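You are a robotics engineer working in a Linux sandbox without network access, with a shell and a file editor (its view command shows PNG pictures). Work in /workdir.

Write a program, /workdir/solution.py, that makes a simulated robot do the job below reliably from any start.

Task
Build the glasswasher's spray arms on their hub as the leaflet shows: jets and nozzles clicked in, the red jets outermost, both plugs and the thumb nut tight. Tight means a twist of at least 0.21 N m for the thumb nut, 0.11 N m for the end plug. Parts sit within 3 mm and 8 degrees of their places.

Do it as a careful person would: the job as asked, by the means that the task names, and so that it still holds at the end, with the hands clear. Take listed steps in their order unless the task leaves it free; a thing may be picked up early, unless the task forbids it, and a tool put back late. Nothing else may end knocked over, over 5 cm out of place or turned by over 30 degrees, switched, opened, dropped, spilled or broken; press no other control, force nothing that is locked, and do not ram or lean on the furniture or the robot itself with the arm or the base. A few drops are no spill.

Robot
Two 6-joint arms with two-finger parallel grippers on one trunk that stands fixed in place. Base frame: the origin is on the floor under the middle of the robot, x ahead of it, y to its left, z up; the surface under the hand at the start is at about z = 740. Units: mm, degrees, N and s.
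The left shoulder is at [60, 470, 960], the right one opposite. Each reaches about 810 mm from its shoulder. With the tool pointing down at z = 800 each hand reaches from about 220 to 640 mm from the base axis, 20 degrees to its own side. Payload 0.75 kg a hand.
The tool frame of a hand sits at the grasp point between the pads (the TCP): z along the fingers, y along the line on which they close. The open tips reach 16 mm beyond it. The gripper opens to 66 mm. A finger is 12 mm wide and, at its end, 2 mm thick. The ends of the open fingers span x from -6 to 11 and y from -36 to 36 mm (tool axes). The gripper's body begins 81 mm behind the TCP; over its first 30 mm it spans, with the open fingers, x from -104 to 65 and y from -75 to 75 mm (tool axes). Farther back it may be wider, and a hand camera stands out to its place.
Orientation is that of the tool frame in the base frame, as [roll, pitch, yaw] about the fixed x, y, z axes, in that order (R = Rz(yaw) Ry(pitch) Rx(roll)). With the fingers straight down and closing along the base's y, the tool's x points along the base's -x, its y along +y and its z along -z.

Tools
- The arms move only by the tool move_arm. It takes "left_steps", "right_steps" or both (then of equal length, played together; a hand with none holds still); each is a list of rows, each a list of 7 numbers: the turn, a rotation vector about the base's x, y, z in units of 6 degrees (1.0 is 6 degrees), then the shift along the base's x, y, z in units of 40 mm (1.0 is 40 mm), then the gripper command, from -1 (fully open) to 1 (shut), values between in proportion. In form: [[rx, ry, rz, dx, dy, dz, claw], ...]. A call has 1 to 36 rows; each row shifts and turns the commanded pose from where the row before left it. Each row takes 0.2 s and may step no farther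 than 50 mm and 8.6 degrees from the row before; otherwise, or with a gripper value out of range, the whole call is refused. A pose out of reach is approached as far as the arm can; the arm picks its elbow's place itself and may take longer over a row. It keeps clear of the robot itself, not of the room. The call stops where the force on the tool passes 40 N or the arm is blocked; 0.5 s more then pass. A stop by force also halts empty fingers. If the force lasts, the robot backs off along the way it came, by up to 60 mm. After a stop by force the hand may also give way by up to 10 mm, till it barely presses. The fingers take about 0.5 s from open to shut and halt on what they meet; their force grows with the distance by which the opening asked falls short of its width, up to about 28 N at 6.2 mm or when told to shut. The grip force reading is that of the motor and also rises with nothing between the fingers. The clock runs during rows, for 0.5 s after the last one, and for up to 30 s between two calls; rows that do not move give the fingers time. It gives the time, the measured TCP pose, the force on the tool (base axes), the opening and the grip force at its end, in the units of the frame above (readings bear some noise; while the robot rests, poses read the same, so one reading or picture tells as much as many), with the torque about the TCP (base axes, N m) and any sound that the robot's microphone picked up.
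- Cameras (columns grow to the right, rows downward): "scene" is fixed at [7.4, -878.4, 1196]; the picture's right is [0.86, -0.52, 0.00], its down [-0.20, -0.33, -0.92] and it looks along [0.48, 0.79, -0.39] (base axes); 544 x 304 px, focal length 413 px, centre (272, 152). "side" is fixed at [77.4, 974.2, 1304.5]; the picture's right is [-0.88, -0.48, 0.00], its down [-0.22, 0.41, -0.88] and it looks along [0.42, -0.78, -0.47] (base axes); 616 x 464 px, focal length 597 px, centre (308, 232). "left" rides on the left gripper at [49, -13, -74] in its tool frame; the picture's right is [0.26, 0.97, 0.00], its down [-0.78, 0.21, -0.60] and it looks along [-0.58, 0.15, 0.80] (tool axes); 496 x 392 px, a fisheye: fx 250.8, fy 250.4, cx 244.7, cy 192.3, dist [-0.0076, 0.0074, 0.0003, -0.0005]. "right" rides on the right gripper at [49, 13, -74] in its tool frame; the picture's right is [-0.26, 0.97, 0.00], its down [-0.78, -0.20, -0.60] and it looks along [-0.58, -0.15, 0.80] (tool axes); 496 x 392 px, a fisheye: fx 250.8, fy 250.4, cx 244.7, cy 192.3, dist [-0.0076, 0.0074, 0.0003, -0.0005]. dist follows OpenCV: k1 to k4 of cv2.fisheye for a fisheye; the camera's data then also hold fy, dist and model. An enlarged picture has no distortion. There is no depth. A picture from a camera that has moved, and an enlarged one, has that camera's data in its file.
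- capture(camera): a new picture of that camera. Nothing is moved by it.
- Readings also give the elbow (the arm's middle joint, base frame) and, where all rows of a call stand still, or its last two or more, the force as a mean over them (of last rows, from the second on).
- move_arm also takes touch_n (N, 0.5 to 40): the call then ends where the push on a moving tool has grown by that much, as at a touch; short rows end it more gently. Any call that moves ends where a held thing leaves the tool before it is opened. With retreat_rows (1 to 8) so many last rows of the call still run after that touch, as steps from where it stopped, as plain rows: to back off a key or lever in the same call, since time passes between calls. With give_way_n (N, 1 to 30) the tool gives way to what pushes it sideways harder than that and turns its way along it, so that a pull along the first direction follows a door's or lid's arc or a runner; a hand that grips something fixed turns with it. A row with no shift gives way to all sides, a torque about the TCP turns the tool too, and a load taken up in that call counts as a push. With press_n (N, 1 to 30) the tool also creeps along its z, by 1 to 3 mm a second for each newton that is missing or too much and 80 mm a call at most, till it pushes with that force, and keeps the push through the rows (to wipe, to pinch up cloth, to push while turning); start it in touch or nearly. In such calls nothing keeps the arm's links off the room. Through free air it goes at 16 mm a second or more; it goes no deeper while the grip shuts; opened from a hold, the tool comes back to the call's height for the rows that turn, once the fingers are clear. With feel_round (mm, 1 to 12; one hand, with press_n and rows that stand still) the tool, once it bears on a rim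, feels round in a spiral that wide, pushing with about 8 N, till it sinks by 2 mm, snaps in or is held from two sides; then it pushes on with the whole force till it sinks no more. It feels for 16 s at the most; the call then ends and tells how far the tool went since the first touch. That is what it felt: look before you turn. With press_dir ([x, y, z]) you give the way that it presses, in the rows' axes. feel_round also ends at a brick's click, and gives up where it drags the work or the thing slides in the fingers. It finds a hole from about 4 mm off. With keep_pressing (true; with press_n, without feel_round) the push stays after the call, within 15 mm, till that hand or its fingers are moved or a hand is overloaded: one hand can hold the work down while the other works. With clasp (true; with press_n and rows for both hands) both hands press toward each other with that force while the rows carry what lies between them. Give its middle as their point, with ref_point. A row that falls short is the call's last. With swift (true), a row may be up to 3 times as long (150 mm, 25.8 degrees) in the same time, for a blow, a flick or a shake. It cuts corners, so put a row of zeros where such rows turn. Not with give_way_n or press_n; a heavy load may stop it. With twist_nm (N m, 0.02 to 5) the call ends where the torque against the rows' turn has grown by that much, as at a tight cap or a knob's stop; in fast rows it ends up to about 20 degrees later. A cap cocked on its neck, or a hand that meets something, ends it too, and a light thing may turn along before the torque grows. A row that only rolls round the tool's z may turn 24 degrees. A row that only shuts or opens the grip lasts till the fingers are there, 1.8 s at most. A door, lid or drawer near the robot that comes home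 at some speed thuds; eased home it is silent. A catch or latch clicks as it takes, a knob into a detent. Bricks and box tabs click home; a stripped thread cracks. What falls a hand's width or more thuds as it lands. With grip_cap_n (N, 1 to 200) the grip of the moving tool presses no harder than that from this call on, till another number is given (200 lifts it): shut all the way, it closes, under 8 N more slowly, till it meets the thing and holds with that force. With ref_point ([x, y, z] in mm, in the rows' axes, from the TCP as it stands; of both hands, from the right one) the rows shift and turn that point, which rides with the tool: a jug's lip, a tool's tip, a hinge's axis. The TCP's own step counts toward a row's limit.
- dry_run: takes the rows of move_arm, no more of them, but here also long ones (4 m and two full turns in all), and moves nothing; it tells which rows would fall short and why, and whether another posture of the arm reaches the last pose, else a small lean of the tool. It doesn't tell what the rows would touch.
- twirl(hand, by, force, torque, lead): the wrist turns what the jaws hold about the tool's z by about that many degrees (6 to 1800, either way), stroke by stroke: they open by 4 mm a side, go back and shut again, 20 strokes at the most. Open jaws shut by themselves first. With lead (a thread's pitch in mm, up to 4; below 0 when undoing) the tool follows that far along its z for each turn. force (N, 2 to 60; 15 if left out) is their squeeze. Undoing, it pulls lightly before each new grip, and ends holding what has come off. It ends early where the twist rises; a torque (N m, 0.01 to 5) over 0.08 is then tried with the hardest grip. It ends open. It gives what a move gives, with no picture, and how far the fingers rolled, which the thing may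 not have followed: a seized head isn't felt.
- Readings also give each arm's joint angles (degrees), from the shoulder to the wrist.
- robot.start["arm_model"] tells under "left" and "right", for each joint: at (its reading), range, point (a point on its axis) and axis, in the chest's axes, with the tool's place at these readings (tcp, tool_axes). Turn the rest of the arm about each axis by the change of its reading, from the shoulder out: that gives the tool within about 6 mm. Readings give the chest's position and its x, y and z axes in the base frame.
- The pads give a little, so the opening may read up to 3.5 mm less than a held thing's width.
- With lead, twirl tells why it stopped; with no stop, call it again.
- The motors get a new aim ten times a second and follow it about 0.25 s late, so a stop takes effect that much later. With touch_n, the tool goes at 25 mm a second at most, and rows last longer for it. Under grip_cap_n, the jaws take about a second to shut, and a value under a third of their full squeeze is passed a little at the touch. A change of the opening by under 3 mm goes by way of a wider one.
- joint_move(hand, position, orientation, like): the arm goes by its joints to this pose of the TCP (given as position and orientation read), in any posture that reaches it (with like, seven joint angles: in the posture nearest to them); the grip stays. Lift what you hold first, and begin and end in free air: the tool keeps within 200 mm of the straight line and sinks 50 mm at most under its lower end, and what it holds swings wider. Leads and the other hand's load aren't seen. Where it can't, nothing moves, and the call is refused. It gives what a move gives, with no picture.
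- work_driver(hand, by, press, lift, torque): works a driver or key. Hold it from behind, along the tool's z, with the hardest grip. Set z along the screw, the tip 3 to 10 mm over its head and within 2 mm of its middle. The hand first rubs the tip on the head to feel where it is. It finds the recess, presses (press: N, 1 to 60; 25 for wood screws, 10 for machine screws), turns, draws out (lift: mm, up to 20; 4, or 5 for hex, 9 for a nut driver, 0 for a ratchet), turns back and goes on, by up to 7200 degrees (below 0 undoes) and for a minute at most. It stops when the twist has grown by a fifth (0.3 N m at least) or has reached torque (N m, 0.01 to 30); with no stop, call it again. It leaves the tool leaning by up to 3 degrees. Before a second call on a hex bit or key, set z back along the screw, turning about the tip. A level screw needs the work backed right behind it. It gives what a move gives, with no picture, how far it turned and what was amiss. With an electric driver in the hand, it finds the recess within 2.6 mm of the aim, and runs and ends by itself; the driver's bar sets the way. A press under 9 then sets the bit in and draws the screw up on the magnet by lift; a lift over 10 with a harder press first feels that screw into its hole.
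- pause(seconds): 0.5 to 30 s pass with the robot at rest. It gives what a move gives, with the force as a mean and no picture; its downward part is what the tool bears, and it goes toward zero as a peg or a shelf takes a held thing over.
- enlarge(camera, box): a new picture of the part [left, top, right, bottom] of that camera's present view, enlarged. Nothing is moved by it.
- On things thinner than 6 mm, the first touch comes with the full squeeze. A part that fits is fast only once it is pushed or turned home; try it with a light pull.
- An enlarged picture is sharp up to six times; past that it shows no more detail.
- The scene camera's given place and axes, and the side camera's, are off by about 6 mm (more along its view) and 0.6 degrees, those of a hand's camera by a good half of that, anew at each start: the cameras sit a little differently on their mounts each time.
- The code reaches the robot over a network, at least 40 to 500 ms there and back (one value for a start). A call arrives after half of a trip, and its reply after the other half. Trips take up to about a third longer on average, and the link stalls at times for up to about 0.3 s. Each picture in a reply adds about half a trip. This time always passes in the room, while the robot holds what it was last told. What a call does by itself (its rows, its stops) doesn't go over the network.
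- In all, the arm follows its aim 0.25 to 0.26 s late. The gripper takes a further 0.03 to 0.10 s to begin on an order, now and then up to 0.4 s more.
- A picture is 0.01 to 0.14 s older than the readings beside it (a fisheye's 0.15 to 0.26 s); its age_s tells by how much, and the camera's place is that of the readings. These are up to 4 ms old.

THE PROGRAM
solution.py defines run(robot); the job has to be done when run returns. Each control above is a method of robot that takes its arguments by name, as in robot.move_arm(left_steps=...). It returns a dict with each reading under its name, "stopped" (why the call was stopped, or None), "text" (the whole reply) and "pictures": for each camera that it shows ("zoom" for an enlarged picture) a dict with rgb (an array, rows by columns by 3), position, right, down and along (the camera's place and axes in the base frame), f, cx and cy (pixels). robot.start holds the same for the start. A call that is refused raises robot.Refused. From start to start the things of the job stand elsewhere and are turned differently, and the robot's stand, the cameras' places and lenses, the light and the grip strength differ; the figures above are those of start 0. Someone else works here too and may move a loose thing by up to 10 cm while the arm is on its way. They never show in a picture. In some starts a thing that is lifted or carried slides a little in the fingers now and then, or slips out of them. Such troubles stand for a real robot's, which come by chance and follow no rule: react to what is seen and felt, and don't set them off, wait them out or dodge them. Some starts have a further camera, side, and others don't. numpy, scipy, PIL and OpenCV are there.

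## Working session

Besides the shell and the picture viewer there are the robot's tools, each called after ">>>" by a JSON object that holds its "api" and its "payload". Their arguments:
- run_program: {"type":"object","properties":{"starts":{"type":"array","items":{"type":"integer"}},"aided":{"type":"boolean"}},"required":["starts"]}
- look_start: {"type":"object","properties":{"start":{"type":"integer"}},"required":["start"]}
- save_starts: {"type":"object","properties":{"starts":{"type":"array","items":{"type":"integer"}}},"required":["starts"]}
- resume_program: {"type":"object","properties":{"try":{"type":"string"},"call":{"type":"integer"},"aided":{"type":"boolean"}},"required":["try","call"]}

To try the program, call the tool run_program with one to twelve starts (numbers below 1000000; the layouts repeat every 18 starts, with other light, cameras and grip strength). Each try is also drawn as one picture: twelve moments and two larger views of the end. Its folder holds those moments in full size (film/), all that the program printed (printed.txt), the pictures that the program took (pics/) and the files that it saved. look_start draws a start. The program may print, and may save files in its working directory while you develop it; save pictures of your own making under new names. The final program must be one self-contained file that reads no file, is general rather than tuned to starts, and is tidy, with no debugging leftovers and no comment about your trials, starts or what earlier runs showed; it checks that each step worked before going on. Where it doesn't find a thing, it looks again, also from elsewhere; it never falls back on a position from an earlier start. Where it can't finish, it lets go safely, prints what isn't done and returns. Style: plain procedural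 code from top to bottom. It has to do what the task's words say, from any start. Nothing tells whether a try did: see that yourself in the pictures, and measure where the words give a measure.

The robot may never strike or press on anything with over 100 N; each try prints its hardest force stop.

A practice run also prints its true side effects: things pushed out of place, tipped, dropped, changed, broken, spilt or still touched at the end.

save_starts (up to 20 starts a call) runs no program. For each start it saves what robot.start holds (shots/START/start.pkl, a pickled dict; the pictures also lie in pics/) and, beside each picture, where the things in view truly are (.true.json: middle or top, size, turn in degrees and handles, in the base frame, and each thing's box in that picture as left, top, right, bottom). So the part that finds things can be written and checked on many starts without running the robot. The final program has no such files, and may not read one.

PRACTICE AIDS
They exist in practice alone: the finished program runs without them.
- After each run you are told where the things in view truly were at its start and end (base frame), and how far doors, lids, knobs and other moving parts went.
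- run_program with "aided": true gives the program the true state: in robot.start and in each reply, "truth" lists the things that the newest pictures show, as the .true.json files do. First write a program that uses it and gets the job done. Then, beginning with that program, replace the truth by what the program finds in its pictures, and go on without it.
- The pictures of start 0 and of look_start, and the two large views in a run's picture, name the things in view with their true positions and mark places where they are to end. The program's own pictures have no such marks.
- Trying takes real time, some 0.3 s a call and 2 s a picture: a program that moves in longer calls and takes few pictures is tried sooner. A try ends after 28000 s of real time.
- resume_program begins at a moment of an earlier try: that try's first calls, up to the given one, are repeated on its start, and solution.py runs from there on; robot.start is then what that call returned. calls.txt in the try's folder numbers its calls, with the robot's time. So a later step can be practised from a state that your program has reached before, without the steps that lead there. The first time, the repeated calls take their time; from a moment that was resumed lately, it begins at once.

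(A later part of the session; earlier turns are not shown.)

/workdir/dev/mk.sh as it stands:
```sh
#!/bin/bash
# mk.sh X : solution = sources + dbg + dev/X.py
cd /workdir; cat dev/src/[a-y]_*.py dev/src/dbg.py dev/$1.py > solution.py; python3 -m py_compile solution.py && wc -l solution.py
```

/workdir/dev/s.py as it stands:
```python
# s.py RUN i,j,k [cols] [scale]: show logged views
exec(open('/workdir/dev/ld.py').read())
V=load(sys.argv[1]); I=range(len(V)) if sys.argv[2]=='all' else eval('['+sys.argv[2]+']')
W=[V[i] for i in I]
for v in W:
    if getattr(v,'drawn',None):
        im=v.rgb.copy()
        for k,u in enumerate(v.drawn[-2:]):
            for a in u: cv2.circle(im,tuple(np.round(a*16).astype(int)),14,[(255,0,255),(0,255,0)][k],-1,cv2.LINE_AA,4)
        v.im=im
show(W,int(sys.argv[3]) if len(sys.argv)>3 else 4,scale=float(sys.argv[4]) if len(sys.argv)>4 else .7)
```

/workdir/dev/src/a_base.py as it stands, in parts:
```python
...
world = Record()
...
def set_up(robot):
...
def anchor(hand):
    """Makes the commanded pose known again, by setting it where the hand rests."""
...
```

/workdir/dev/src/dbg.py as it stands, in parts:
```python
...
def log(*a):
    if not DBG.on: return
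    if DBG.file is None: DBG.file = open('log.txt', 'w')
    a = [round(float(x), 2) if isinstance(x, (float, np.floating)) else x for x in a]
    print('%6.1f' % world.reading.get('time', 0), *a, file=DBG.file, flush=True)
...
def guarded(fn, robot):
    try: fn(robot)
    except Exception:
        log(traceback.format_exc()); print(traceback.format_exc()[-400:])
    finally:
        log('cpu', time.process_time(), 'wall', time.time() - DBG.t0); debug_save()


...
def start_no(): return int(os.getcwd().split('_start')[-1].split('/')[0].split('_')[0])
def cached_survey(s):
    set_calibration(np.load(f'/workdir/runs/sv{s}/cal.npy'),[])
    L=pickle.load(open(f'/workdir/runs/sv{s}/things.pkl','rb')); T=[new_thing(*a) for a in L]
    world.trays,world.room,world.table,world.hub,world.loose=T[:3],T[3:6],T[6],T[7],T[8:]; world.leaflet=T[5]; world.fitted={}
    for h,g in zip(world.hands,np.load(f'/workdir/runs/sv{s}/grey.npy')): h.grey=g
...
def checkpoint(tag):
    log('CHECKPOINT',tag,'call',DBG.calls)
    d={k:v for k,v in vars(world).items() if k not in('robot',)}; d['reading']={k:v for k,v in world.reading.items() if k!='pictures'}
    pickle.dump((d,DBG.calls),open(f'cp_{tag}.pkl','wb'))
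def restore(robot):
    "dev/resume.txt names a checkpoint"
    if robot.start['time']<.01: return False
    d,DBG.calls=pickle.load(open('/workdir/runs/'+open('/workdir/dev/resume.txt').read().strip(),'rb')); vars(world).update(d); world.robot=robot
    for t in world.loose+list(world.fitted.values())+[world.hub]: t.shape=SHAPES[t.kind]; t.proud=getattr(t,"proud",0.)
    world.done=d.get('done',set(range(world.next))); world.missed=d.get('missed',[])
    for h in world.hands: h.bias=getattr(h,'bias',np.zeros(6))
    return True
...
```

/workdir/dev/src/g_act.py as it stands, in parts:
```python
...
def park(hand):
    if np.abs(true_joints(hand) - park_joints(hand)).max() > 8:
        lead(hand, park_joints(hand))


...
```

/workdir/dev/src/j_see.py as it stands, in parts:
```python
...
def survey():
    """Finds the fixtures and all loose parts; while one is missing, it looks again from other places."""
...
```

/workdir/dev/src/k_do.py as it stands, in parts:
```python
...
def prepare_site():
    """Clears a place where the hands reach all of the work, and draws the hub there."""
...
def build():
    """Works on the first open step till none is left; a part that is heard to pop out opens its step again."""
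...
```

```bash
cd /workdir; cat dev/src/h_moves.py dev/src/i_hub.py dev/src/j_see.py
```

```text
# ---------------------------------------------------------------- planning a part's way

NO_WAY = Record(cost=np.inf, goal=None)


def widened(thing, margin):
    """The area that a thing covers, with a margin."""
    blocks = thing.shape.blocks[:1] + [margin, margin, margin, 0, 0, 0]
    return Record(place=thing.place, axes=thing.axes, shape=shape_of(thing.shape.solids, blocks))


def intrudes(part, areas):
    points, radii = points_of(part)
    return any((plan_distance(area, points) < radii).any() for area in areas)


def staying(part):
    """The loose parts that are not moved to make room for this one: small ones make room for large ones."""
    return [other for other in world.loose if other is not part and (part.shape.small or not other.shape.small)]


def blockers(part, poses):
    """The small parts that have to be moved before a large one can take these poses."""
    areas = [] if part.shape.small else [widened(pose, 20) for pose in poses]
    return [other for other in world.loose if other.shape.small and intrudes(other, areas)]


def room_at(points, things):
    """How far points on the table lie from the things, the hub, the trays' rims and the table's edge."""
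    return np.min([plan_distance(thing, points) for thing in things + [world.hub]]
                  + [np.abs(plan_distance(tray, points) + 2) - 3 for tray in world.trays]
                  + [-plan_distance(world.table, points) - 10, distance_to(world.leaflet, points)], 0)


def waiting_poses(part, avoid, hands):
    """A few good poses, with their tolls, in which the part can wait within reach of all these hands."""
    places = grid(np.arange(280, 660, 10), np.arange(-700, 701, 10), [TABLE])
    places[:, 2] = floor_height(places, world.trays)
    room = np.where(places[:, 2] > TABLE + 10, 0, room_at(places, avoid + staying(part)))
    poses, tree = [], cKDTree(places[:, :2])
    for yaw in [0] if part.shape.round else range(0, 180, 15):
        spare, lines = room - part.shape.spread, [(places - hand.shoulder) * [1, 1, 0] for hand in hands]
        reach = [norm(line) for line in lines]
        if not part.shape.round:
            length = np.linspace(-1, 1, 25)[:, None] * (part.shape.spread - 10) * heading(yaw)
            cells = tree.query((places[:, None] + length)[..., :2], distance_upper_bound=8)[1]
            spare = np.r_[room, 0][cells].min(1) - part.shape.width / 2
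            reach = [60 + np.hypot(np.maximum(np.abs(line @ heading(yaw)) - 90, 0), line @ heading(yaw + 90)) for line in lines]
        tolls = np.maximum(np.max(reach, 0) - 570, 0) / 30 + norm(places - part.place) / (300 if len(hands) == 1 else 1500)
        tolls = np.where(spare > 3, tolls + 5 * np.exp(-spare / 8), np.inf)
        for _ in range(3 if part.shape.round else 1):
            if np.isfinite(tolls.min()):
                poses.append((tolls.min(), posed(part, places[tolls.argmin()], about(2, yaw))))
                tolls[norm(places - places[tolls.argmin()]) < 70] = np.inf
    poses = sorted(poses, key=lambda pose: pose[0])[:5]
    return poses + (lying_poses(poses[:2]) if part.axes[2, 2] < -0.3 else [])


def lying_poses(poses):
    """The part on its side, in all directions, at the places of these upright poses."""
    sides = about(2, np.arange(0, 360, 45)) @ about(1, 90)
    return [(toll, posed(pose, pose.place + pose.shape.spread * UP - pose.shape.middle * axes[:, 2], axes))
            for toll, pose in poses for axes in sides]


def handle_of(thing):
    """Where a thing is pushed along: the hub by its boss, a part by a spot on its top."""
    if thing.kind == "hub":
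        return new_thing("boss", thing.place)
    return new_thing("spot", thing.place + thing.shape.height * thing.axes[:, 2])


def swing_strain(hand, places):
    """A cost for drawing the hub to these places: the arm's first joint is too weak to draw it across the arm."""
    lever = np.cross(world.hub.place - hand.shoulder, unit((places - world.hub.place) * [1, 1, 0]))[..., 2]
    return 2 * (lever / 400) ** 6


def plan_slide(thing, place):
    """The best hand and grip for sliding a thing to a place; the hub is too heavy to follow by friction alone."""
    grips, best = grid(np.arange(-52.5, 53, 7.5), [0], np.arange(0, 360, 12), [0]), NO_WAY
    for hand in world.hands:
        worst = np.zeros(len(grips))
        for there in np.linspace(thing.place, place, 4):
            now = posed(thing, there, thing.axes)
            worst = np.maximum(worst, grip_costs(hand, handle_of(now), grips, obstacles(thing) + [now] * (thing is world.hub), 7, 25))
        if thing is world.hub:
            worst += swing_strain(hand, place) + 5 * np.cos(np.radians(grips[:, 2] - bearing(place - thing.place))) ** 4
        if worst.min() < best.cost:
            best = Record(cost=worst.min(), part=thing, hand=hand, grip=grips[worst.argmin()], goal=now, slides=True)
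    return best


def sliding_places(part):
    """Places to which a flat part can be slid."""
    points, radii = points_of(part)
    shifts = np.array([length * heading(way) for length in ((20, 60) if part.shape.round else (50, 90, 130))
                       for way in range(0, 360, 20)])
    gaps = room_at(points + np.linspace(0, 1, 14)[:, None, None, None] * shifts[:, None], staying(part)) - radii
    return part.place + shifts[(gaps > np.minimum(gaps[0] - 1, 10)).all((0, 2))]


def way_of(part, goal):
    return [posed(part, place, part.axes) for place in np.linspace(part.place, goal.place, 6)[1:]]


def plan_fetch(part, end, things, limit):
    """The cheapest slide under a limit that brings a part to where it can be gripped."""
    best = Record(cost=limit)
    for place in sliding_places(part):
        there = posed(part, place, part.axes)
        grips = best_grips(there, things, may_roll=True).costs
        rest = (4 + len(blockers(part, way_of(part, there)))
                + (min((grips + end.costs).min(), grips.min() + end.costs.min() + 9) if end else grips.min() + 2))
        if rest < best.cost:
            leg = plan_slide(part, place)
            best = min(best, Record(**{**vars(leg), "cost": rest + leg.cost / 2}), key=lambda option: option.cost)
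    return best if best.cost < limit else NO_WAY


def plan_way(part, seat, avoid):
    """The first leg of the cheapest way to the seat, or just out of the way if there is no seat.

    A leg keeps one grip; between two legs the part waits on the table.
    """
    def leg(first, second, goal, more):
        costs = first.costs + second.costs
        best = np.unravel_index(costs.argmin(), costs.shape)
        return Record(cost=costs[best] + more, part=part, hand=world.hands[best[0]], grip=first.grips[best], goal=goal,
                      slides=False)

    things = obstacles(part)
    start, end = best_grips(part, things, may_roll=True), seat and best_grips(seat, things, 3)
    legs = [NO_WAY, leg(start, end, seat, 0)] if seat else [NO_WAY]
    things = obstacles(*world.loose) + staying(part)
    if legs[-1].cost > 5 and np.isfinite(start.costs.min()):
        taker = world.hands[start.costs.min(1).argmin()]
        stops = [Record(toll=toll + len(blockers(part, [pose])), pose=pose, on=best_grips(pose, things),
                        off=best_grips(pose, things, may_roll=True))
                 for hands in (world.hands, [taker]) for toll, pose in waiting_poses(part, avoid, hands)]
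        onward = np.array([leg(stop.off, end, seat, 3).cost if seat else 0 for stop in stops])
        if seat:
            between = np.array([[leg(a.off, b.on, None, 3 + b.toll).cost for b in stops] for a in stops])
            onward = np.minimum(onward, (between + onward).min(-1, initial=np.inf))
        legs += [leg(start, stop.on, stop.pose, rest + stop.toll / 2) for stop, rest in zip(stops, onward)]
    best = min(legs, key=lambda option: option.cost)
    if best.cost > 7 and start.costs.min() > 3 and not part.shape.stem and part.axes[2, 2] > 0.9:
        best = min(best, plan_fetch(part, end, things, best.cost), key=lambda option: option.cost)
    if best.goal is not None and best.goal is not seat:
        poses = way_of(part, best.goal) if best.slides else [best.goal]
        for other in blockers(part, poses):
            return plan_way(other, None, avoid + [widened(pose, 22) for pose in poses])
    return best


# ---------------------------------------------------------------- a site for the hub

def keep_out(site):
    """The areas that have to be free for sliding the hub to a site and for building on it there."""
    way = np.linspace(world.hub.place, site, int(norm(site - world.hub.place) / 25) + 2)
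    return ([new_thing("round the plate", place, world.hub.axes) for place in way]
            + [new_thing(kind, site, world.hub.axes) for kind in ("under the wash arm", "under the rinse arm")])


def in_the_way(areas):
    """The loose parts that reach into the areas; the parts that go on before the arms may lie under these."""
    early = [kind for kind, *_ in STEPS[:WASH_ARM + 1]]
    return [part for part in world.loose if intrudes(part, areas[:-2] if part.kind in early else areas)]


def site_costs(sites):
    """How awkward it is to build at each site; the plugs and the nut need a hand nearly straight above them."""
    def reach(offsets):
        points = sites[:, None] + np.array(offsets) @ world.hub.axes.T
        return np.min([norm((points - hand.shoulder)[..., :2]) for hand in world.hands], 0).max(1)

    way = np.linspace(world.hub.place, sites, 6)
    rim = way[:, :, None] + edge_of(rectangle(200, 140), 0, 20)[:, :3] @ world.hub.axes.T
    gaps, shift = np.min([plan_distance(tray, rim).min(2) for tray in world.trays], 0), norm(sites - world.hub.place)
    free = ((gaps[-1] > 18) & (gaps > np.minimum(gaps[0] - 1, 18)).all(0) & (plan_distance(world.table, rim[-1]).max(1) < -12)
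            & (sites[:, 0] - np.abs(world.hub.axes[0, :2] * [162, 129]).max() > 225))
    screws, nozzles = np.maximum(reach([(162, 0, 0), (-162, 0, 0)]), reach([(0, 0, 0)]) + 8), reach([(0, 115, 0), (0, -115, 0)])
    return (np.where(free | (shift < 1), 0, np.inf) + (np.maximum(screws - 570, 0) / 22) ** 2
            + (np.maximum(nozzles - 620, 0) / 30) ** 2 + shift / 400 + 1.0 * (shift > 1)
            + np.min([swing_strain(hand, sites) for hand in world.hands], 0) / 2)


def building_cost(site):
    """What it costs to clear the site and to put the screen and both arms on there; thought through, not done."""
    hub, loose, areas = world.hub, world.loose, keep_out(site)
    cost = 0.6 * len(in_the_way(areas))
    world.loose = [posed(part, part.place, part.axes) for part in loose if not part.shape.small]
    for part in in_the_way(areas):
        leg = plan_way(part, None, areas)
        cost += leg.cost + 1
        move_to(part, leg.goal or part)
    cost += min(plan_hub_slide(site).cost, 15) / 3 if norm(site - hub.place) > 1 else 0
    world.hub = posed(hub, site, hub.axes)
    for step in (0, WASH_ARM, RINSE_ARM):
        cost += sum(min(plan_way(part, seat_of(step), keep_out(site)).cost, 60) / 1.5 for part in loose_for(step))
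        world.loose = [part for part in world.loose if part.kind != STEPS[step][0]]
        world.fitted[step] = seat_of(step)
    world.hub, world.loose, world.fitted = hub, loose, {}
    return cost


def choose_site():
    """The place for the hub where building costs least, with the cost of getting it there."""
    sites = np.vstack([world.hub.place, grid(np.arange(320, 600, 10), np.arange(-450, 451, 10), [world.hub.place[2]])])
    costs, best = site_costs(sites), (np.inf, world.hub.place)
    for _ in range(40):
        index = costs.argmin()
        if costs[index] + 3 >= best[0]:
            break
        best = min(best, (costs[index] + building_cost(sites[index]), sites[index]), key=lambda option: option[0])
        costs[(norm(sites - sites[index]) < 35) & (np.arange(len(sites)) > 0)], costs[index] = np.inf, np.inf
    log("site", best, site_costs(best[1][None]))  #DBG
    return best[1]


def plan_hub_slide(site):
    """The slide to the site, or as far toward it as one grip serves."""
    legs = [(plan_slide(world.hub, world.hub.place + share * (site - world.hub.place)), share) for share in (1, 0.75, 0.5, 0.25)]
    return min(legs, key=lambda option: option[0].cost - 12 * option[1])[0]


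# ---------------------------------------------------------------- looking over the table

SURVEY = [(330, 520, 990, 5, -20), (440, 570, 970, 25, -20), (530, 480, 970, -10, -20), (560, 330, 970, -50, -5),
          (330, 330, 1000, -20, -15), (320, 150, 1000, -35, 0), (470, 170, 980, -55, 12), (540, 230, 960, -30, 42),
          (560, 230, 960, -135, -8), (400, 260, 980, 50, 8), (480, 400, 970, 130, -10)]


def sweep(shift):
    """Pictures from both hands over the whole table; the right hand mirrors the left, some poses ahead of it."""
    views = []
    for index in range(len(SURVEY)):
        moves = []
        for hand, ahead in zip(world.hands, (0, 5)):
            x, y, z, yaw, lean = SURVEY[(index + ahead) % len(SURVEY)] + np.array(shift)
            hand.opening, hand.bias = 66.0, np.zeros(6)
            moves.append((hand, [joints_of(hand, np.array([x, hand.side * y, z]), tool_axes(hand.side * yaw, lean))]))
        follow(moves, rest=2)
        views += [take_view(hand) for hand in world.hands]
    return views


def follow_carriers():
    """Sets the fitted parts where their carriers now have them; the arms keep their play."""
    for step, part in sorted(world.fitted.items()):
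        seat = seat_of(step)
        if part.shape.round or norm(part.place - seat.place) > 5 or angle_between(part.axes[:, 0], seat.axes[:, 0]) > 7:
            move_to(part, posed(seat, seat.place + part.proud * seat.axes[:, 2], seat.axes))


def survey():
    """Finds the fixtures and all loose parts; while one is missing, it looks again from other places."""
    wanted, views = [kind for step, (kind, *_) in enumerate(STEPS) if step not in world.fitted], []
    log("SURVEY")  #DBG
    for shift in ((0, 0, 0, 0, 0), (-25, 35, 15, -15, 0), (-10, -30, 10, 15, 5)):
        for hand in world.hands if world.hub else ():
            park(hand)
        views += sweep(shift)
        if world.hub is None:
            world.leaflet = find_leaflet(calibrate(views))
            world.room = [new_thing("ground", [0, 0, TABLE]), new_thing("crossbar", [60, 0, TABLE]), world.leaflet]
            balance_colours(views)
        maps = top_views(views)
        hub = find_fixtures(views, maps)
        if hub and world.hub:
            move_to(world.hub, hub)
            follow_carriers()
        world.hub = world.hub or hub
        if world.hub:
            world.loose = find_parts(views, maps, wanted)
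            if len(world.loose) == len(wanted):
                return
    if world.hub is None:
        raise RuntimeError("the hub or a tray was not found")


# ---------------------------------------------------------------- looking closely

def look(hand, point, size):
    """An enlarged picture of about so many mm round a point."""
    place, axes = camera_pose(hand, *true_pose(hand))
    half = np.clip(hand.lens.focal[0] * size / norm(point - place) / 2, 42, 150)
    middle = np.clip(to_pixels(hand.lens, (point - place) @ axes), half, hand.lens.size - half)
    return take_view(hand, np.r_[middle - half, middle + half].round())


def on_plane(view, pixels, height):
    lines = rays(view, pixels)
    return view.place + lines * (height - view.place[2]) / np.minimum(lines[..., 2:], -0.05)


def silhouette(part, view):
    """The area that a small part covers in the picture, at a quarter of its size."""
    mask = np.zeros(view.lens.size[::-1] // 4, np.uint8)
    rings = [project(view, part.place + np.c_[circle(radius, count=16), np.full(16, height)] @ part.axes.T)
             for radius, height in part.shape.profile if radius]
    for pair in zip(rings[:-1], rings[1:]):
        cv2.fillConvexPoly(mask, cv2.convexHull(np.clip(4 * np.vstack(pair) - 6, -1e5, 1e5).astype(np.int32)), 1, shift=4)
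    return mask


def colour_patch(part, view):
    """The patch of the part's colour next to where it is expected, and the pixels whose colour can be trusted."""
    size = tuple(view.lens.size // 4)
    pixels = grid(np.arange(size[1]), np.arange(size[0]))[:, ::-1].reshape(size[::-1] + (2,)) * 4 + 1.5
    middle, trusted = project(view, middle_of(part)), cv2.resize(usable(view), size, interpolation=cv2.INTER_AREA) == 255
    if part.shape.hue is None:
        return Record(share=0 * trusted, trusted=0 * trusted, middle=middle, area=1)
    for other in obstacles(part):
        if other.shape.hue == part.shape.hue and norm(other.place - part.place) < 90:
            trusted &= cv2.dilate(silhouette(other, view), np.ones((5, 5))) == 0
        if part.shape.hue == "black" and other.kind in ("mat tray", "rack", "hub"):
            trusted &= plan_distance(other, on_plane(view, pixels, TABLE + 9)) > 8
    share = colour_share(view.hand, cv2.resize(view.rgb, size, interpolation=cv2.INTER_AREA), part.shape.hue) * trusted
    scale, area = view.lens.focal[0] / norm(part.place - view.place), silhouette(part, view).sum() + 1
    for _ in range(5):
        near = share * (norm(pixels - middle) < scale * (np.hypot(part.shape.spread, part.shape.middle) + 4))
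        middle = ((near[..., None] * pixels).sum((0, 1)) + 0.1 * area * middle) / (near.sum() + 0.1 * area)
    return Record(share=near, trusted=trusted, middle=middle, area=area)


def overlap(part, view, patch):
    """How well the part's silhouette and the patch agree; 0.8 where the colours tell nothing."""
    mask = silhouette(part, view) * patch.trusted
    return (((mask * patch.share).sum() + 0.08 * patch.area) / (np.maximum(mask, patch.share).sum() + 0.1 * patch.area))


def resting_pose(part, view, patch, axes):
    """The part with these axes, resting on the floor where the patch is."""
    radii, heights = np.transpose(part.shape.profile)
    lowest = ((heights - part.shape.middle) * axes[2, 2] - radii * norm(axes[:2, 2])).min()
    floor = part.place[2] if is_aloft(part) else floor_height(middle_of(part), world.trays + [world.hub])
    level, pixel = floor - lowest, patch.middle
    for _ in range(2):
        pose = posed(part, on_plane(view, pixel, level) - part.shape.middle * axes[:, 2], axes)
        cells = np.argwhere(silhouette(pose, view) * patch.trusted)
        pixel = pixel + (patch.middle - cells.mean(0)[::-1] * 4 - 1.5 if len(cells) > 0.3 * patch.area else 0)
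    return pose


def identify(part, view):
    """The pose of a small part in a picture: as expected, or else leaning, lying or upside down."""
    patch, others = colour_patch(part, view), [thing for thing in world.fitted.values() if thing is not part]

    def tried(pose, tilt, tries):
        result = fit(pose, [view], [2.5, 2.5, 2, tilt, tilt, 0], pose.axes, others, tries=tries)
        result.overlap = overlap(result, view, patch)
        result.score = result.support + result.overlap + 0.05 * (result.axes[2, 2] > 0.99)
        return result

    best = tried(part, 4, 400)
    if best.support < 0.55 or best.overlap < 0.78:
        poses = [resting_pose(part, view, patch, about(2, yaw) @ about(1, tilt)) for tilt in range(0, 181, 18)
                 for yaw in np.linspace(0, 360, int(20 * np.sin(np.radians(tilt)) + 1.5), endpoint=False)]
        likely = sorted(poses, key=lambda pose: -overlap(pose, view, patch))[:6]
        plain = [poses[0], poses[-1]] + [pose for pose in poses if abs(pose.axes[2, 2]) < 0.1][::2]
        plain += [posed(part, part.place, about(2, yaw) @ about(1, 16)) for yaw in range(0, 360, 45) if is_aloft(part)]
        rough = sorted([tried(pose, 10, 120) for pose in likely + plain], key=lambda pose: -pose.score)
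        best = max([best] + [tried(pose, 5, 300) for pose in rough[:3]], key=lambda pose: pose.score)
    if best.axes[2, 2] < 0 and part.kind in ("bearing ring", "spacer sleeve", "thrust washer"):
        best.place, best.axes = best.place + part.shape.height * best.axes[:, 2], best.axes @ about(0, 180)
    return best if best.overlap > 0.55 else Record(**{**vars(best), "support": 0.0})


def unspun(thing, axes):
    """A round thing turned about its own axis so that it comes nearest to these axes."""
    between = thing.axes.T @ axes
    spin = np.degrees(np.arctan2(between[1, 0] - between[0, 1], between[0, 0] + between[1, 1]))
    return posed(thing, thing.place, thing.axes @ about(2, spin * thing.shape.round))


def inspect(hand, thing, doubt=1.0):
    """Measures a loose thing from where the hand is; False if it isn't there."""
    if thing.shape.small:
        result = identify(thing, look(hand, middle_of(thing), 35 + 4 * thing.shape.spread))
    else:
        views, others = [look(hand, middle_of(thing), 300)], list(world.fitted.values())
        tilt = 0.3 if thing is world.hub else 1.0
        spread = np.array([3, 3, 2, tilt, tilt, 0 if thing.shape.round else 1.5 * doubt])
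        result = fit(thing, views, spread, others=others)
        if result.support < 0.45 or doubt > 1:
            wider = fit(thing, views, spread * [3, 3, 2, 3, 3, 2], others=others, tries=1500)
            result = max(result, fit(wider, views, np.minimum(spread, 2), others=others), key=lambda pose: pose.support)
    log("  inspect", thing.kind, "v", len(DBG.views) - 1, result.place, "d", result.place - thing.place, "tilt", tilt_of(result.axes[:, 2]), "sup", result.support, getattr(result, "overlap", ""))  #DBG
    if result.support > 0.33:
        move_to(thing, unspun(result, thing.axes))
    return result.support > 0.33


def see_held(hand):
    """Measures how the part sits in the fingers."""
    part, (place, axes) = held_pose(hand), true_pose(hand)
    views, others = [look(hand, middle_of(part), min(4.5 * part.shape.spread, 250))], list(world.fitted.values())
    result = fit(part, views, [2, 0.7, 2, 1, 5, 1], axes, others)
    if result.support < 0.45:
        wider = fit(part, views, [5, 0.8, 5, 2, 18, 2], axes, others, tries=1200)
        result = max(result, wider, key=lambda pose: pose.support)
    log("  held", "v", len(DBG.views) - 1, axes.T @ (result.place - part.place), axes.T @ turn_of(result.axes @ part.axes.T), "sup", result.support)  #DBG
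    if result.support > 0.3:
        note_hold(hand, result, place, axes)


def see_carrier(hand, step, others):
    """Measures the hub or arm that the step's part goes on; False if it isn't where it was."""
    carrier = carrier_of(step)
    riders = [seat_of(other) for other in world.done if other != step and STEPS[other][1] == STEPS[step][1] is not None]
    others = others + [world.hub] * (carrier is not world.hub) + [
        thing for other, thing in world.fitted.items() if thing is not carrier and not (thing.shape.stem and other in world.done)]
    if carrier is world.hub:
        views = [look(hand, carrier.place + 135 * UP, 80), look(hand, carrier.place + 10 * UP, 400)]
        spread = [2, 2, 1.5, 0.3, 0.3, 0.7]
    else:
        views = [look(hand, seat_of(step).place + 10 * UP, 130), look(hand, middle_of(carrier), 400)]
        spread = [2, 2, 2, 1.2, 1.2, 2.5]
    result = fit(carrier, views, spread, carrier.axes, others, riders)
    log("  carrier", "v", len(DBG.views) - 2, result.place, "d", result.place - carrier.place, turn_of(result.axes @ carrier.axes.T), "sup", result.support, result.count)  #DBG
    if result.support > 0.25:
        move_to(carrier, result)
        follow_carriers()
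    return result.support > 0.25 or result.count < 20
```

```bash
cd /workdir; dev/mk.sh y1
```

```text
2181 solution.py
```

>>> {"api": "resume_program", "payload": {"try": "022_start12", "call": 602}}

```text
start 12: the program ran to its end; ended at 1005 s after 0 calls; force stops 0; side effects: none; picture: runs/025_start12/film.png
truly, at the start (base frame, mm): spray arm hub middle [495.0, 150.0, 816.0], turned -90.0 degrees; scrap screen middle [555.0, -220.0, 757.0], turned -90.0 degrees; bearing ring middle [671.0, 549.0, 754.0], turned -163.0 degrees; wash arm middle [498.0, 399.0, 759.0], turned -6.0 degrees; spacer sleeve middle [456.0, 293.0, 753.0], turned 136.0 degrees; rinse arm middle [505.0, 474.0, 756.0], turned -96.0 degrees; thrust washer middle [502.0, 682.0, 744.0], turned -59.0 degrees; thumb nut middle [660.0, -119.0, 750.0], turned -28.0 degrees; wash jet middle [313.0, -176.0, 755.0], turned -15.0 degrees; wash jet middle [540.0, -13.0, 751.0], turned 132.0 degrees; wash jet middle [287.0, 50.0, 751.0], turned 149.0 degrees; wash jet middle [393.0, 45.0, 751.0], turned 126.0 degrees; drive jet middle [348.0, 74.0, 751.0], turned -33.0 degrees; drive jet middle [333.0, 22.0, 751.0], turned -48.0 degrees; end plug middle [578.0, -344.0, 752.0], turned -8.0 degrees; end plug middle [440.0, -361.0, 756.0], turned -136.0 degrees
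truly, at the end (base frame, mm): spray arm hub middle [440.0, 132.0, 816.0], turned -97.0 degrees; scrap screen middle [439.0, 133.0, 766.0], turned -104.0 degrees; bearing ring middle [440.0, 132.0, 801.0], turned 93.0 degrees; wash arm middle [440.0, 132.0, 818.0], turned -98.0 degrees; spacer sleeve middle [440.0, 132.0, 842.0], turned -92.0 degrees; rinse arm middle [439.0, 132.0, 863.0], turned -97.0 degrees; thrust washer middle [502.0, 682.0, 744.0], turned -59.0 degrees; thumb nut middle [660.0, -119.0, 750.0], turned -28.0 degrees; wash jet middle [429.0, 53.0, 833.0], turned 46.0 degrees; wash jet middle [450.0, 211.0, 831.0], turned 158.0 degrees; wash jet middle [433.0, 85.0, 831.0], turned 136.0 degrees; wash jet middle [446.0, 180.0, 831.0], turned 113.0 degrees; drive jet middle [455.0, 243.0, 831.0], turned -24.0 degrees; drive jet middle [425.0, 21.0, 831.0], turned -42.0 degrees; end plug middle [461.0, 293.0, 835.0], turned -108.0 degrees; end plug middle [418.0, -28.0, 835.0], turned -94.0 degrees
Traceback (most recent call last):
  File "solution.py", line 2118, in guarded
    try: fn(robot)
         ~~^^^^^^^
  File "solution.py", line 2170, in main
    set_up(robot); world.next=-1
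    ~~~~~~^^^^^^^
  File "solution.py", line 170, in set_up
    picture = robot.start["pictures"][name]
              ~~~~~~~~~~~~~~~~~~~~~~~^^^^^^
KeyError: 'left'
```

```bash
cd /workdir; cat > dev/y1.py <<'E'

def main(robot):
    if not restore(robot):
        set_up(robot); world.next=-1
        for hand in world.hands: anchor(hand)
        if CACHED: cached_survey(start_no()%18)
        else: survey()
        checkpoint('survey')
    if world.next<0: prepare_site(); world.next=0; checkpoint('site')
    build()
    for hand in world.hands: park(hand)
    print('ALL DONE'); log('ALL DONE')
CACHED=True
def run(robot): guarded(main,robot)
E
dev/mk.sh y1
```

```text
2181 solution.py
```

>>> {"api": "resume_program", "payload": {"try": "022_start12", "call": 602}}

```text
start 12: the program ran to its end; ended at 2370 s after 878 calls; force stops 0; side effects: none; picture: runs/026_start12/film.png
truly, at the start (base frame, mm): spray arm hub middle [495.0, 150.0, 816.0], turned -90.0 degrees; scrap screen middle [555.0, -220.0, 757.0], turned -90.0 degrees; bearing ring middle [671.0, 549.0, 754.0], turned -163.0 degrees; wash arm middle [498.0, 399.0, 759.0], turned -6.0 degrees; spacer sleeve middle [456.0, 293.0, 753.0], turned 136.0 degrees; rinse arm middle [505.0, 474.0, 756.0], turned -96.0 degrees; thrust washer middle [502.0, 682.0, 744.0], turned -59.0 degrees; thumb nut middle [660.0, -119.0, 750.0], turned -28.0 degrees; wash jet middle [313.0, -176.0, 755.0], turned -15.0 degrees; wash jet middle [540.0, -13.0, 751.0], turned 132.0 degrees; wash jet middle [287.0, 50.0, 751.0], turned 149.0 degrees; wash jet middle [393.0, 45.0, 751.0], turned 126.0 degrees; drive jet middle [348.0, 74.0, 751.0], turned -33.0 degrees; drive jet middle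 [333.0, 22.0, 751.0], turned -48.0 degrees; end plug middle [578.0, -344.0, 752.0], turned -8.0 degrees; end plug middle [440.0, -361.0, 756.0], turned -136.0 degrees
truly, at the end (base frame, mm): spray arm hub middle [439.0, 132.0, 816.0], turned -97.0 degrees; scrap screen middle [439.0, 133.0, 766.0], turned -104.0 degrees; wash arm middle [439.0, 133.0, 818.0], turned -97.0 degrees; spacer sleeve middle [439.0, 132.0, 842.0], turned -92.0 degrees; rinse arm middle [439.0, 132.0, 863.0], turned -97.0 degrees; thrust washer middle [502.0, 682.0, 744.0], turned -59.0 degrees; thumb nut middle [660.0, -119.0, 750.0], turned -28.0 degrees; wash jet middle [429.0, 53.0, 833.0], turned 47.0 degrees; wash jet middle [449.0, 212.0, 831.0], turned 159.0 degrees; wash jet middle [445.0, 180.0, 831.0], turned 113.0 degrees; drive jet middle [453.0, 244.0, 831.0], turned -23.0 degrees; drive jet middle [426.0, 21.0, 831.0], turned -42.0 degrees; end plug middle [459.0, 293.0, 835.0], turned -107.0 degrees; end plug middle [420.0, -28.0, 835.0], turned -93.0 degrees; rinse nozzle middle [380.0, 139.0, 875.0], turned -56.0 degrees; rinse nozzle middle [499.0, 125.0, 874.0], turned -153.0 degrees
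Traceback (most recent call last):
  File "solution.py", line 2118, in guarded
    try: fn(robot)
         ~~^^^^^^^
  File "solution.py", line 2177, in main
    build()
    ~~~~~^^
  File "solution.py", line 2090, in build
    raise RuntimeError(f"the {STEPS[step][0]} could not be fitted")
RuntimeError: the nozzle could not be fitted
```

```bash
cd /workdir; grep -v "glide\|capture\|outline\|spots" runs/026_start12/log.txt | cut -c1-190 | head -120
```

```text
1004.7 LEG 13 nozzle [341.9 -12.6 737.6] left [ 15.    3.5 312.    0. ]  to [504.4 120.5 862.6] cost 0.48
1008.5   inspect nozzle v 0 [340.8 -10.5 739.4] d [-1.1  2.1  1.7] tilt 0.35 sup 0.87 0.87
1013.6   grip 12.4 28.8
1018.5   held v 1 [-2.2  0.5 -1.1] [ 0.  -0.1 -0. ] sup 0.7
1018.5   carrier v 2 [444.9 127.6 855.2] d [-0.1 -0.8  0.7] [0.1 0.4 0.1] sup 0.65 222
1024.8     at 0 0  [-0.3  0.   2.4]  [-3.4  2.7  5.6]
1025.8     at 0 3  [-0.6 -0.   1. ]  [-1.2  0.4  8.3]
1028.9     at 0 3 wiggle [-0.5 -0.  -0.1]  [ 4.1 -2.6  4.9]
1028.9   held v 4 [-0.3 -0.2  0.2] [-0.1 -0.8  0. ] sup 0.86
1028.9   carrier v 5 [445.6 127.5 855.7] d [ 0.7 -0.1  0.5] [-0.8  0.6 -0. ] sup 0.62 185
1028.9     entered? [ 0.2  0.3 -0.3] tilt 1.24
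1031.0        move_arm  {'heard': 'snap'}
1031.0     at 0 6  [ 0.2  0.4 -3.7] snap [-2.9  1.6  9.4]
1035.3   carrier v 7 [444.9 127.7 855.1] d [-0.7  0.2 -0.6] [ 0.8 -0.3 -0.4] sup 0.67 243
1035.3   seated? 13 v 9 [-0.5 -0.2  0.2] tilt 1.92 sup 0.94
1035.3 CHECKPOINT 13 call 630
1035.3 LEG 14 nozzle [ 514. -128.  744.] right [37.5  3.5 72.   0. ]  to [385.5 136.  864. ] cost 1.93
1045.3   inspect nozzle v 10 [ 513.5 -127.9  742.7] d [-0.5  0.1 -1.3] tilt 0.15 sup 0.82 0.87
1050.9   grip 12.6 29.5
1056.1   held v 11 [ 0.4  0.6 -0.3] [ 0.4 -0.4 -0.3] sup 0.69
1056.1   carrier v 12 [443.3 127.5 854.6] d [-1.6 -0.2 -0.5] [-0.6 -0.6  0.4] sup 0.7 725
1063.8     at 0 0  [-0.5 -2.2  8.6]  [ 4.3  6.3 -0.4]
1065.2     at 0 3  [-0.4  0.3  4.5]  [2.8 3.6 1.8]
1068.8     at 0 3 wiggle [-0.4 -0.8  1. ]  [-3.4 -4.9  3.4]
1068.8   held v 14 [ 0.6 -0.  -0.7] [-0.2  4.3  0.2] sup 0.8
1068.8   carrier v 15 [443.8 127.7 855.1] d [0.6 0.2 0.5] [-0.3 -3.7  0.9] sup 0.59 354
1068.8     entered? [-0.3 -0.6  4.6] tilt 7.08
1068.8 RETRY 14
1071.8   held v 17 [ 0.2 -0.1  0. ] [-0.  -0.2  0. ] sup 0.64
1071.8   carrier v 18 [443.3 127.5 854.5] d [-0.5 -0.2 -0.6] [ 0.8  3.3 -0.6] sup 0.66 723
1076.8     at 0 0  [-0.9 -2.8  6.5]  [ 0.3 -0.1  1.4]
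1077.9     at 0 3  [-0.6 -1.9  4.7]  [2.5 4.9 3.3]
1081.4     at 0 3 wiggle [-0.2 -0.3  1.7]  [-2.1 -4.6  4.5]
1081.4   held v 20 [ 0.3  0.2 -0.7] [-0.1  2.8  0.1] sup 0.77
1081.4   carrier v 21 [443.9 127.7 855.5] d [0.5 0.2 1. ] [ 0.  -4.2  0.2] sup 0.62 402
1081.4     entered? [-0.   0.1  5.3] tilt 6.47
1081.4 RETRY 14
1084.2   held v 23 [0.1 0.  0.3] [-0.2 -0.3  0.2] sup 0.64
1084.2   carrier v 24 [443.7 128.  854.4] d [-0.2  0.4 -1.1] [0.2 4.  0.3] sup 0.65 715
1089.3     at 0 0  [ 0.2 -0.9  5.6]  [-1.3  0.4  1.8]
1090.4     at 0 3  [ 0.3 -0.6  1.5]  [-0.9 -0.8  6.6]
1093.5     at 0 3 wiggle [ 0.4 -0.5  1.3]  [-2.  -5.   3.8]
1093.5   held v 26 [ 0.5  0.  -0.5] [ 0.2  1.5 -0.2] sup 0.8
1093.5   carrier v 27 [444.  127.4 855.3] d [ 0.3 -0.6  0.9] [-0.4 -3.9 -0.4] sup 0.6 459
1093.5     entered? [0.3 0.  4.6] tilt 4.7
1093.5 RETRY 14
1096.3   held v 29 [-0.2 -0.2  0.3] [-0.1 -0.   0.1] sup 0.68
1096.3   carrier v 30 [443.4 127.7 854.3] d [-0.5  0.3 -1. ] [ 0.2  4.  -0.3] sup 0.65 712
1106.1     at 0 0  [ 0.2 -1.3  5.9]  [1.1 0.6 2. ]
1107.2     at 0 3  [ 0.1 -0.2  1.5]  [-0.5  0.7  6.9]
1110.3     at 0 3 wiggle [-0.  -0.5  0.8]  [-2.5 -6.4  5.4]
1110.3   held v 32 [ 0.3 -0.  -0.4] [ 0.1  1.  -0.1] sup 0.79
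1110.3   carrier v 33 [443.9 127.5 855.3] d [ 0.5 -0.2  1. ] [-0.5 -4.   0.3] sup 0.59 497
1110.3     entered? [-0.1 -0.6  4.1] tilt 4.49
1110.3 RETRY 14
1112.9   held v 35 [0.1 0.3 0.2] [-0.2 -0.3  0.2] sup 0.62
1112.9   carrier v 36 [443.7 128.5 854.1] d [-0.2  1.  -1.2] [1.1 3.5 0.4] sup 0.61 713
1118.0     at 0 0  [ 0.1 -2.6  5.7]  [-0.4  0.7  2.5]
1119.1     at 0 3  [-0.2 -2.1  4.6]  [0.  1.6 7.2]
1122.7     at 0 3 wiggle [-0.2 -1.   1.5]  [-2.4 -5.7  7.1]
1122.7   held v 38 [ 0.7  0.1 -1.1] [ 0.1  4.9 -0.1] sup 0.73
1122.7   carrier v 39 [444.  127.5 855.3] d [ 0.3 -1.   1.2] [-0.9 -3.7 -0.5] sup 0.59 561
1122.7     entered? [ 0.1 -0.2  4.5] tilt 7.13
1122.7 RETRY 14
1125.7   held v 41 [-0.4 -0.4  0.2] [-0.  -1.9  0.1] sup 0.69
1130.2   held v 42 [ 0.5 -0.6 -0.5] [-0.  -0.2  0. ] sup 0.71
1138.7   inspect nozzle v 43 [332.8 -28.  739.4] d [-0.   0.5 -1.3] tilt 0.27 sup 0.86 0.85
1138.7 LEG 14 nozzle [332.8 -28.  739.4] left [ 15.    3.5 264.    0. ]  to [384.1 135.3 858.7] cost 0.5
1149.8   inspect nozzle v 44 [335.1 -28.1 739.6] d [ 2.3 -0.2  0.2] tilt 0.21 sup 0.86 0.87
1154.3   grip 12.4 29.1
1158.9   held v 45 [-0.2  0.5 -0.4] [-0.2 -0.3  0. ] sup 0.71
1158.9   carrier v 46 [446.1 127.7 857.3] d [2.1 0.2 2.1] [0.2 1.6 2. ] sup 0.78 226
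1163.3     at 0 0  [0.1 0.3 3.3]  [-1.5  1.6  6.6]
1164.2        move_arm  {'heard': 'snap'}
1164.2     at 0 3  [ 0.2 -0.8 -1.7] snap [-2.2  2.   5.9]
1168.5   carrier v 48 [446.4 127.1 856.1] d [ 0.3 -0.6 -1.3] [ 0.4 -0.  -1. ] sup 0.82 231
1168.5   seated? 14 v 50 [ 0.2 -0.8  3. ] tilt 5.41 sup 0.76
1168.5 CHECKPOINT 14 call 738
1168.5 LEG 15 nozzle [618. 112. 740.] left [ 45.    3.5 288.    0. ]  to [560.1 114.1 869.9] cost 3.8
1173.7   inspect nozzle v 51 [621.2 108.6 740.3] d [ 3.2 -3.4  0.3] tilt 0.32 sup 0.85 0.87
1179.2   grip 12.6 29.1
1183.8   held v 52 [-0.4  0.4 -1.2] [-0.  -0.3  0. ] sup 0.75
1183.8   carrier v 53 [445.5 126.4 855.3] d [-0.9 -0.7 -0.8] [0.1 2.1 0.5] sup 0.74 456
1188.4     at 0 0  [-0.3 -0.5 -0.5]  [0.  0.8 1.4]
1189.3     at 0 3  [ 0.3 -0.2 -1.3]  [ 2.7 -1.1  2.9]
1192.4     at 0 3 wiggle [ 0.7  1.3 -4.5]  [ 7.5 -4.5  1.9]
1192.4   held v 55 [0.1 0.3 0.2] [-0.  -2.9  0. ] sup 0.8
1192.4   carrier v 56 [443.8 123.9 854.7] d [-1.7 -2.5 -0.6] [-0.5  4.2  0.6] sup 0.67 431
1192.4     entered? [-0.5  0.1  4.2] tilt 4.53
1192.4 RETRY 15
1195.3   held v 58 [-1.1 -0.2  0.9] [ 0.  -0.7 -0. ] sup 0.66
1195.3   carrier v 59 [444.3 126.1 856.2] d [0.4 2.1 1.6] [-0.  -5.5 -2.4] sup 0.74 413
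1201.4     at 0 0  [-0.3  0.1  1.9]  [ 0.4 -0.1  1.7]
1202.3     at 0 3  [ 0.1 -1.  -2.9]  [-4.8  4.   2.6]
1205.6     at 0 3 wiggle [-0.7 -3.1 -3.8]  [10.6 -4.  -0.4]
1205.6   held v 61 [ 0.4  0.3 -0. ] [-0.3 -0.6  0.3] sup 0.76
1205.6   carrier v 62 [443.8 124.6 854.8] d [-0.5 -1.5 -1.4] [0.  4.9 2.2] sup 0.74 436
1205.6     entered? [-0.6 -0.4  7.2] tilt 5.3
1205.6 RETRY 15
1208.5   held v 64 [-0.1  0.1  0.6] [-0.1 -0.2  0.1] sup 0.7
1208.5   carrier v 65 [444.6 125.9 855.2] d [0.8 1.3 0.4] [ 0.1 -2.6 -0.6] sup 0.74 447
1216.0     at 0 0  [-1.1  0.8  3.6]  [-2.  -1.   3.4]
1217.0     at 0 3  [-1.2  0.9 -1. ]  [ 0.8 -0.9  3.5]
1220.1     at 0 3 wiggle [-0.7  1.5 -2.6]  [ 8.3 -4.5  2.3]
1220.1   held v 67 [-0.1  0.2 -0.3] [-0.2  1.3  0.1] sup 0.76
1220.1   carrier v 68 [444.4 124.8 855. ] d [-0.2 -1.1 -0.2] [0.3 3.2 1.4] sup 0.7 429
1220.1     entered? [-0.4  3.   4.3] tilt 3.76
1220.1 RETRY 15
1222.8   held v 70 [ 0.3 -0.5  0.1] [ 0.3  0.5 -0.3] sup 0.69
1222.8   carrier v 71 [444.4 126.7 855. ] d [0.1 1.8 0. ] [-0.1 -3.  -1.9] sup 0.73 444
1228.4     at 0 0  [-1.7  0.9  5.1]  [1.1 0.3 3.2]
1229.5     at 0 3  [-0.9 -1.1 -0.7]  [-2.4  2.2  5.8]
1232.6     at 0 3 wiggle [-0.5  0.4 -1.9]  [ 5.6 -2.3  1.8]
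1232.6   held v 73 [-0.3  0.5  0.1] [-0.  -2.3  0. ] sup 0.76
1232.6   carrier v 74 [444.1 125.4 855.2] d [-0.3 -1.3  0.1] [0.  3.6 0.7] sup 0.72 433
1232.6     entered? [-0.6  0.9  5.2] tilt 3.85
1232.6 RETRY 15
1235.3   held v 76 [-0.2 -0.2  0.5] [-0.1 -0.2  0.1] sup 0.73
1235.3   carrier v 77 [444.7 128.1 857.1] d [0.6 2.8 1.9] [-0.8 -5.9 -3.7] sup 0.73 417
1241.3     at 0 0  [-1.3 -2.4  0.8]  [ 1.1 -1.5  0.8]
```

```bash
cd /workdir; grep "entered\|LEG\|LOST\|SURVEY\|seated\|heard\|CHECK" runs/026_start12/log.txt | cut -c1-150 | sed -n '24,200p' | awk 'NR%3==0 || /LOST|SURVEY|seated|heard/' | head -60; python3 dev/s.py 026_start12 14,15,16,55,56,57 3 0.6
```

```text
1325.6     entered? [ 0.4 -0.2  5.6] tilt 3.56
1377.9     entered? [ 0.3 -0.1  5.7] tilt 3.63
1412.7     entered? [1.6 3.9 7.5] tilt 3.04
1462.7     entered? [1.4 2.7 7.9] tilt 3.1
1499.8     entered? [ 0.3 -0.9  4.4] tilt 2.61
1547.1     entered? [ 1.  -0.1  5.7] tilt 2.56
1562.0        move_arm  {'heard': 'snap'}
1566.3   seated? 15 v 202 [-0.4 -0.3  0.7] tilt 1.34 sup 0.89
1576.9 SURVEY
1657.1 SURVEY
1722.8 LEG 16 nozzle [628. -56. 740.] right [37.5  3.5 36.   0. ]  to [330.7 143.2 865.9] cost 2.63
1738.3 SURVEY
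1820.0 SURVEY
1900.0 SURVEY
1965.3 LEG 16 nozzle [628. -56. 740.] right [37.5  3.5 36.   0. ]  to [330.7 143.2 865.9] cost 2.63
1981.1 SURVEY
2061.4 SURVEY
2143.9 SURVEY
2209.7 LEG 16 nozzle [626. -56. 740.] right [37.5  3.5 36.   0. ]  to [330.7 143.2 865.9] cost 2.56
2224.4 SURVEY
2304.1 SURVEY
```

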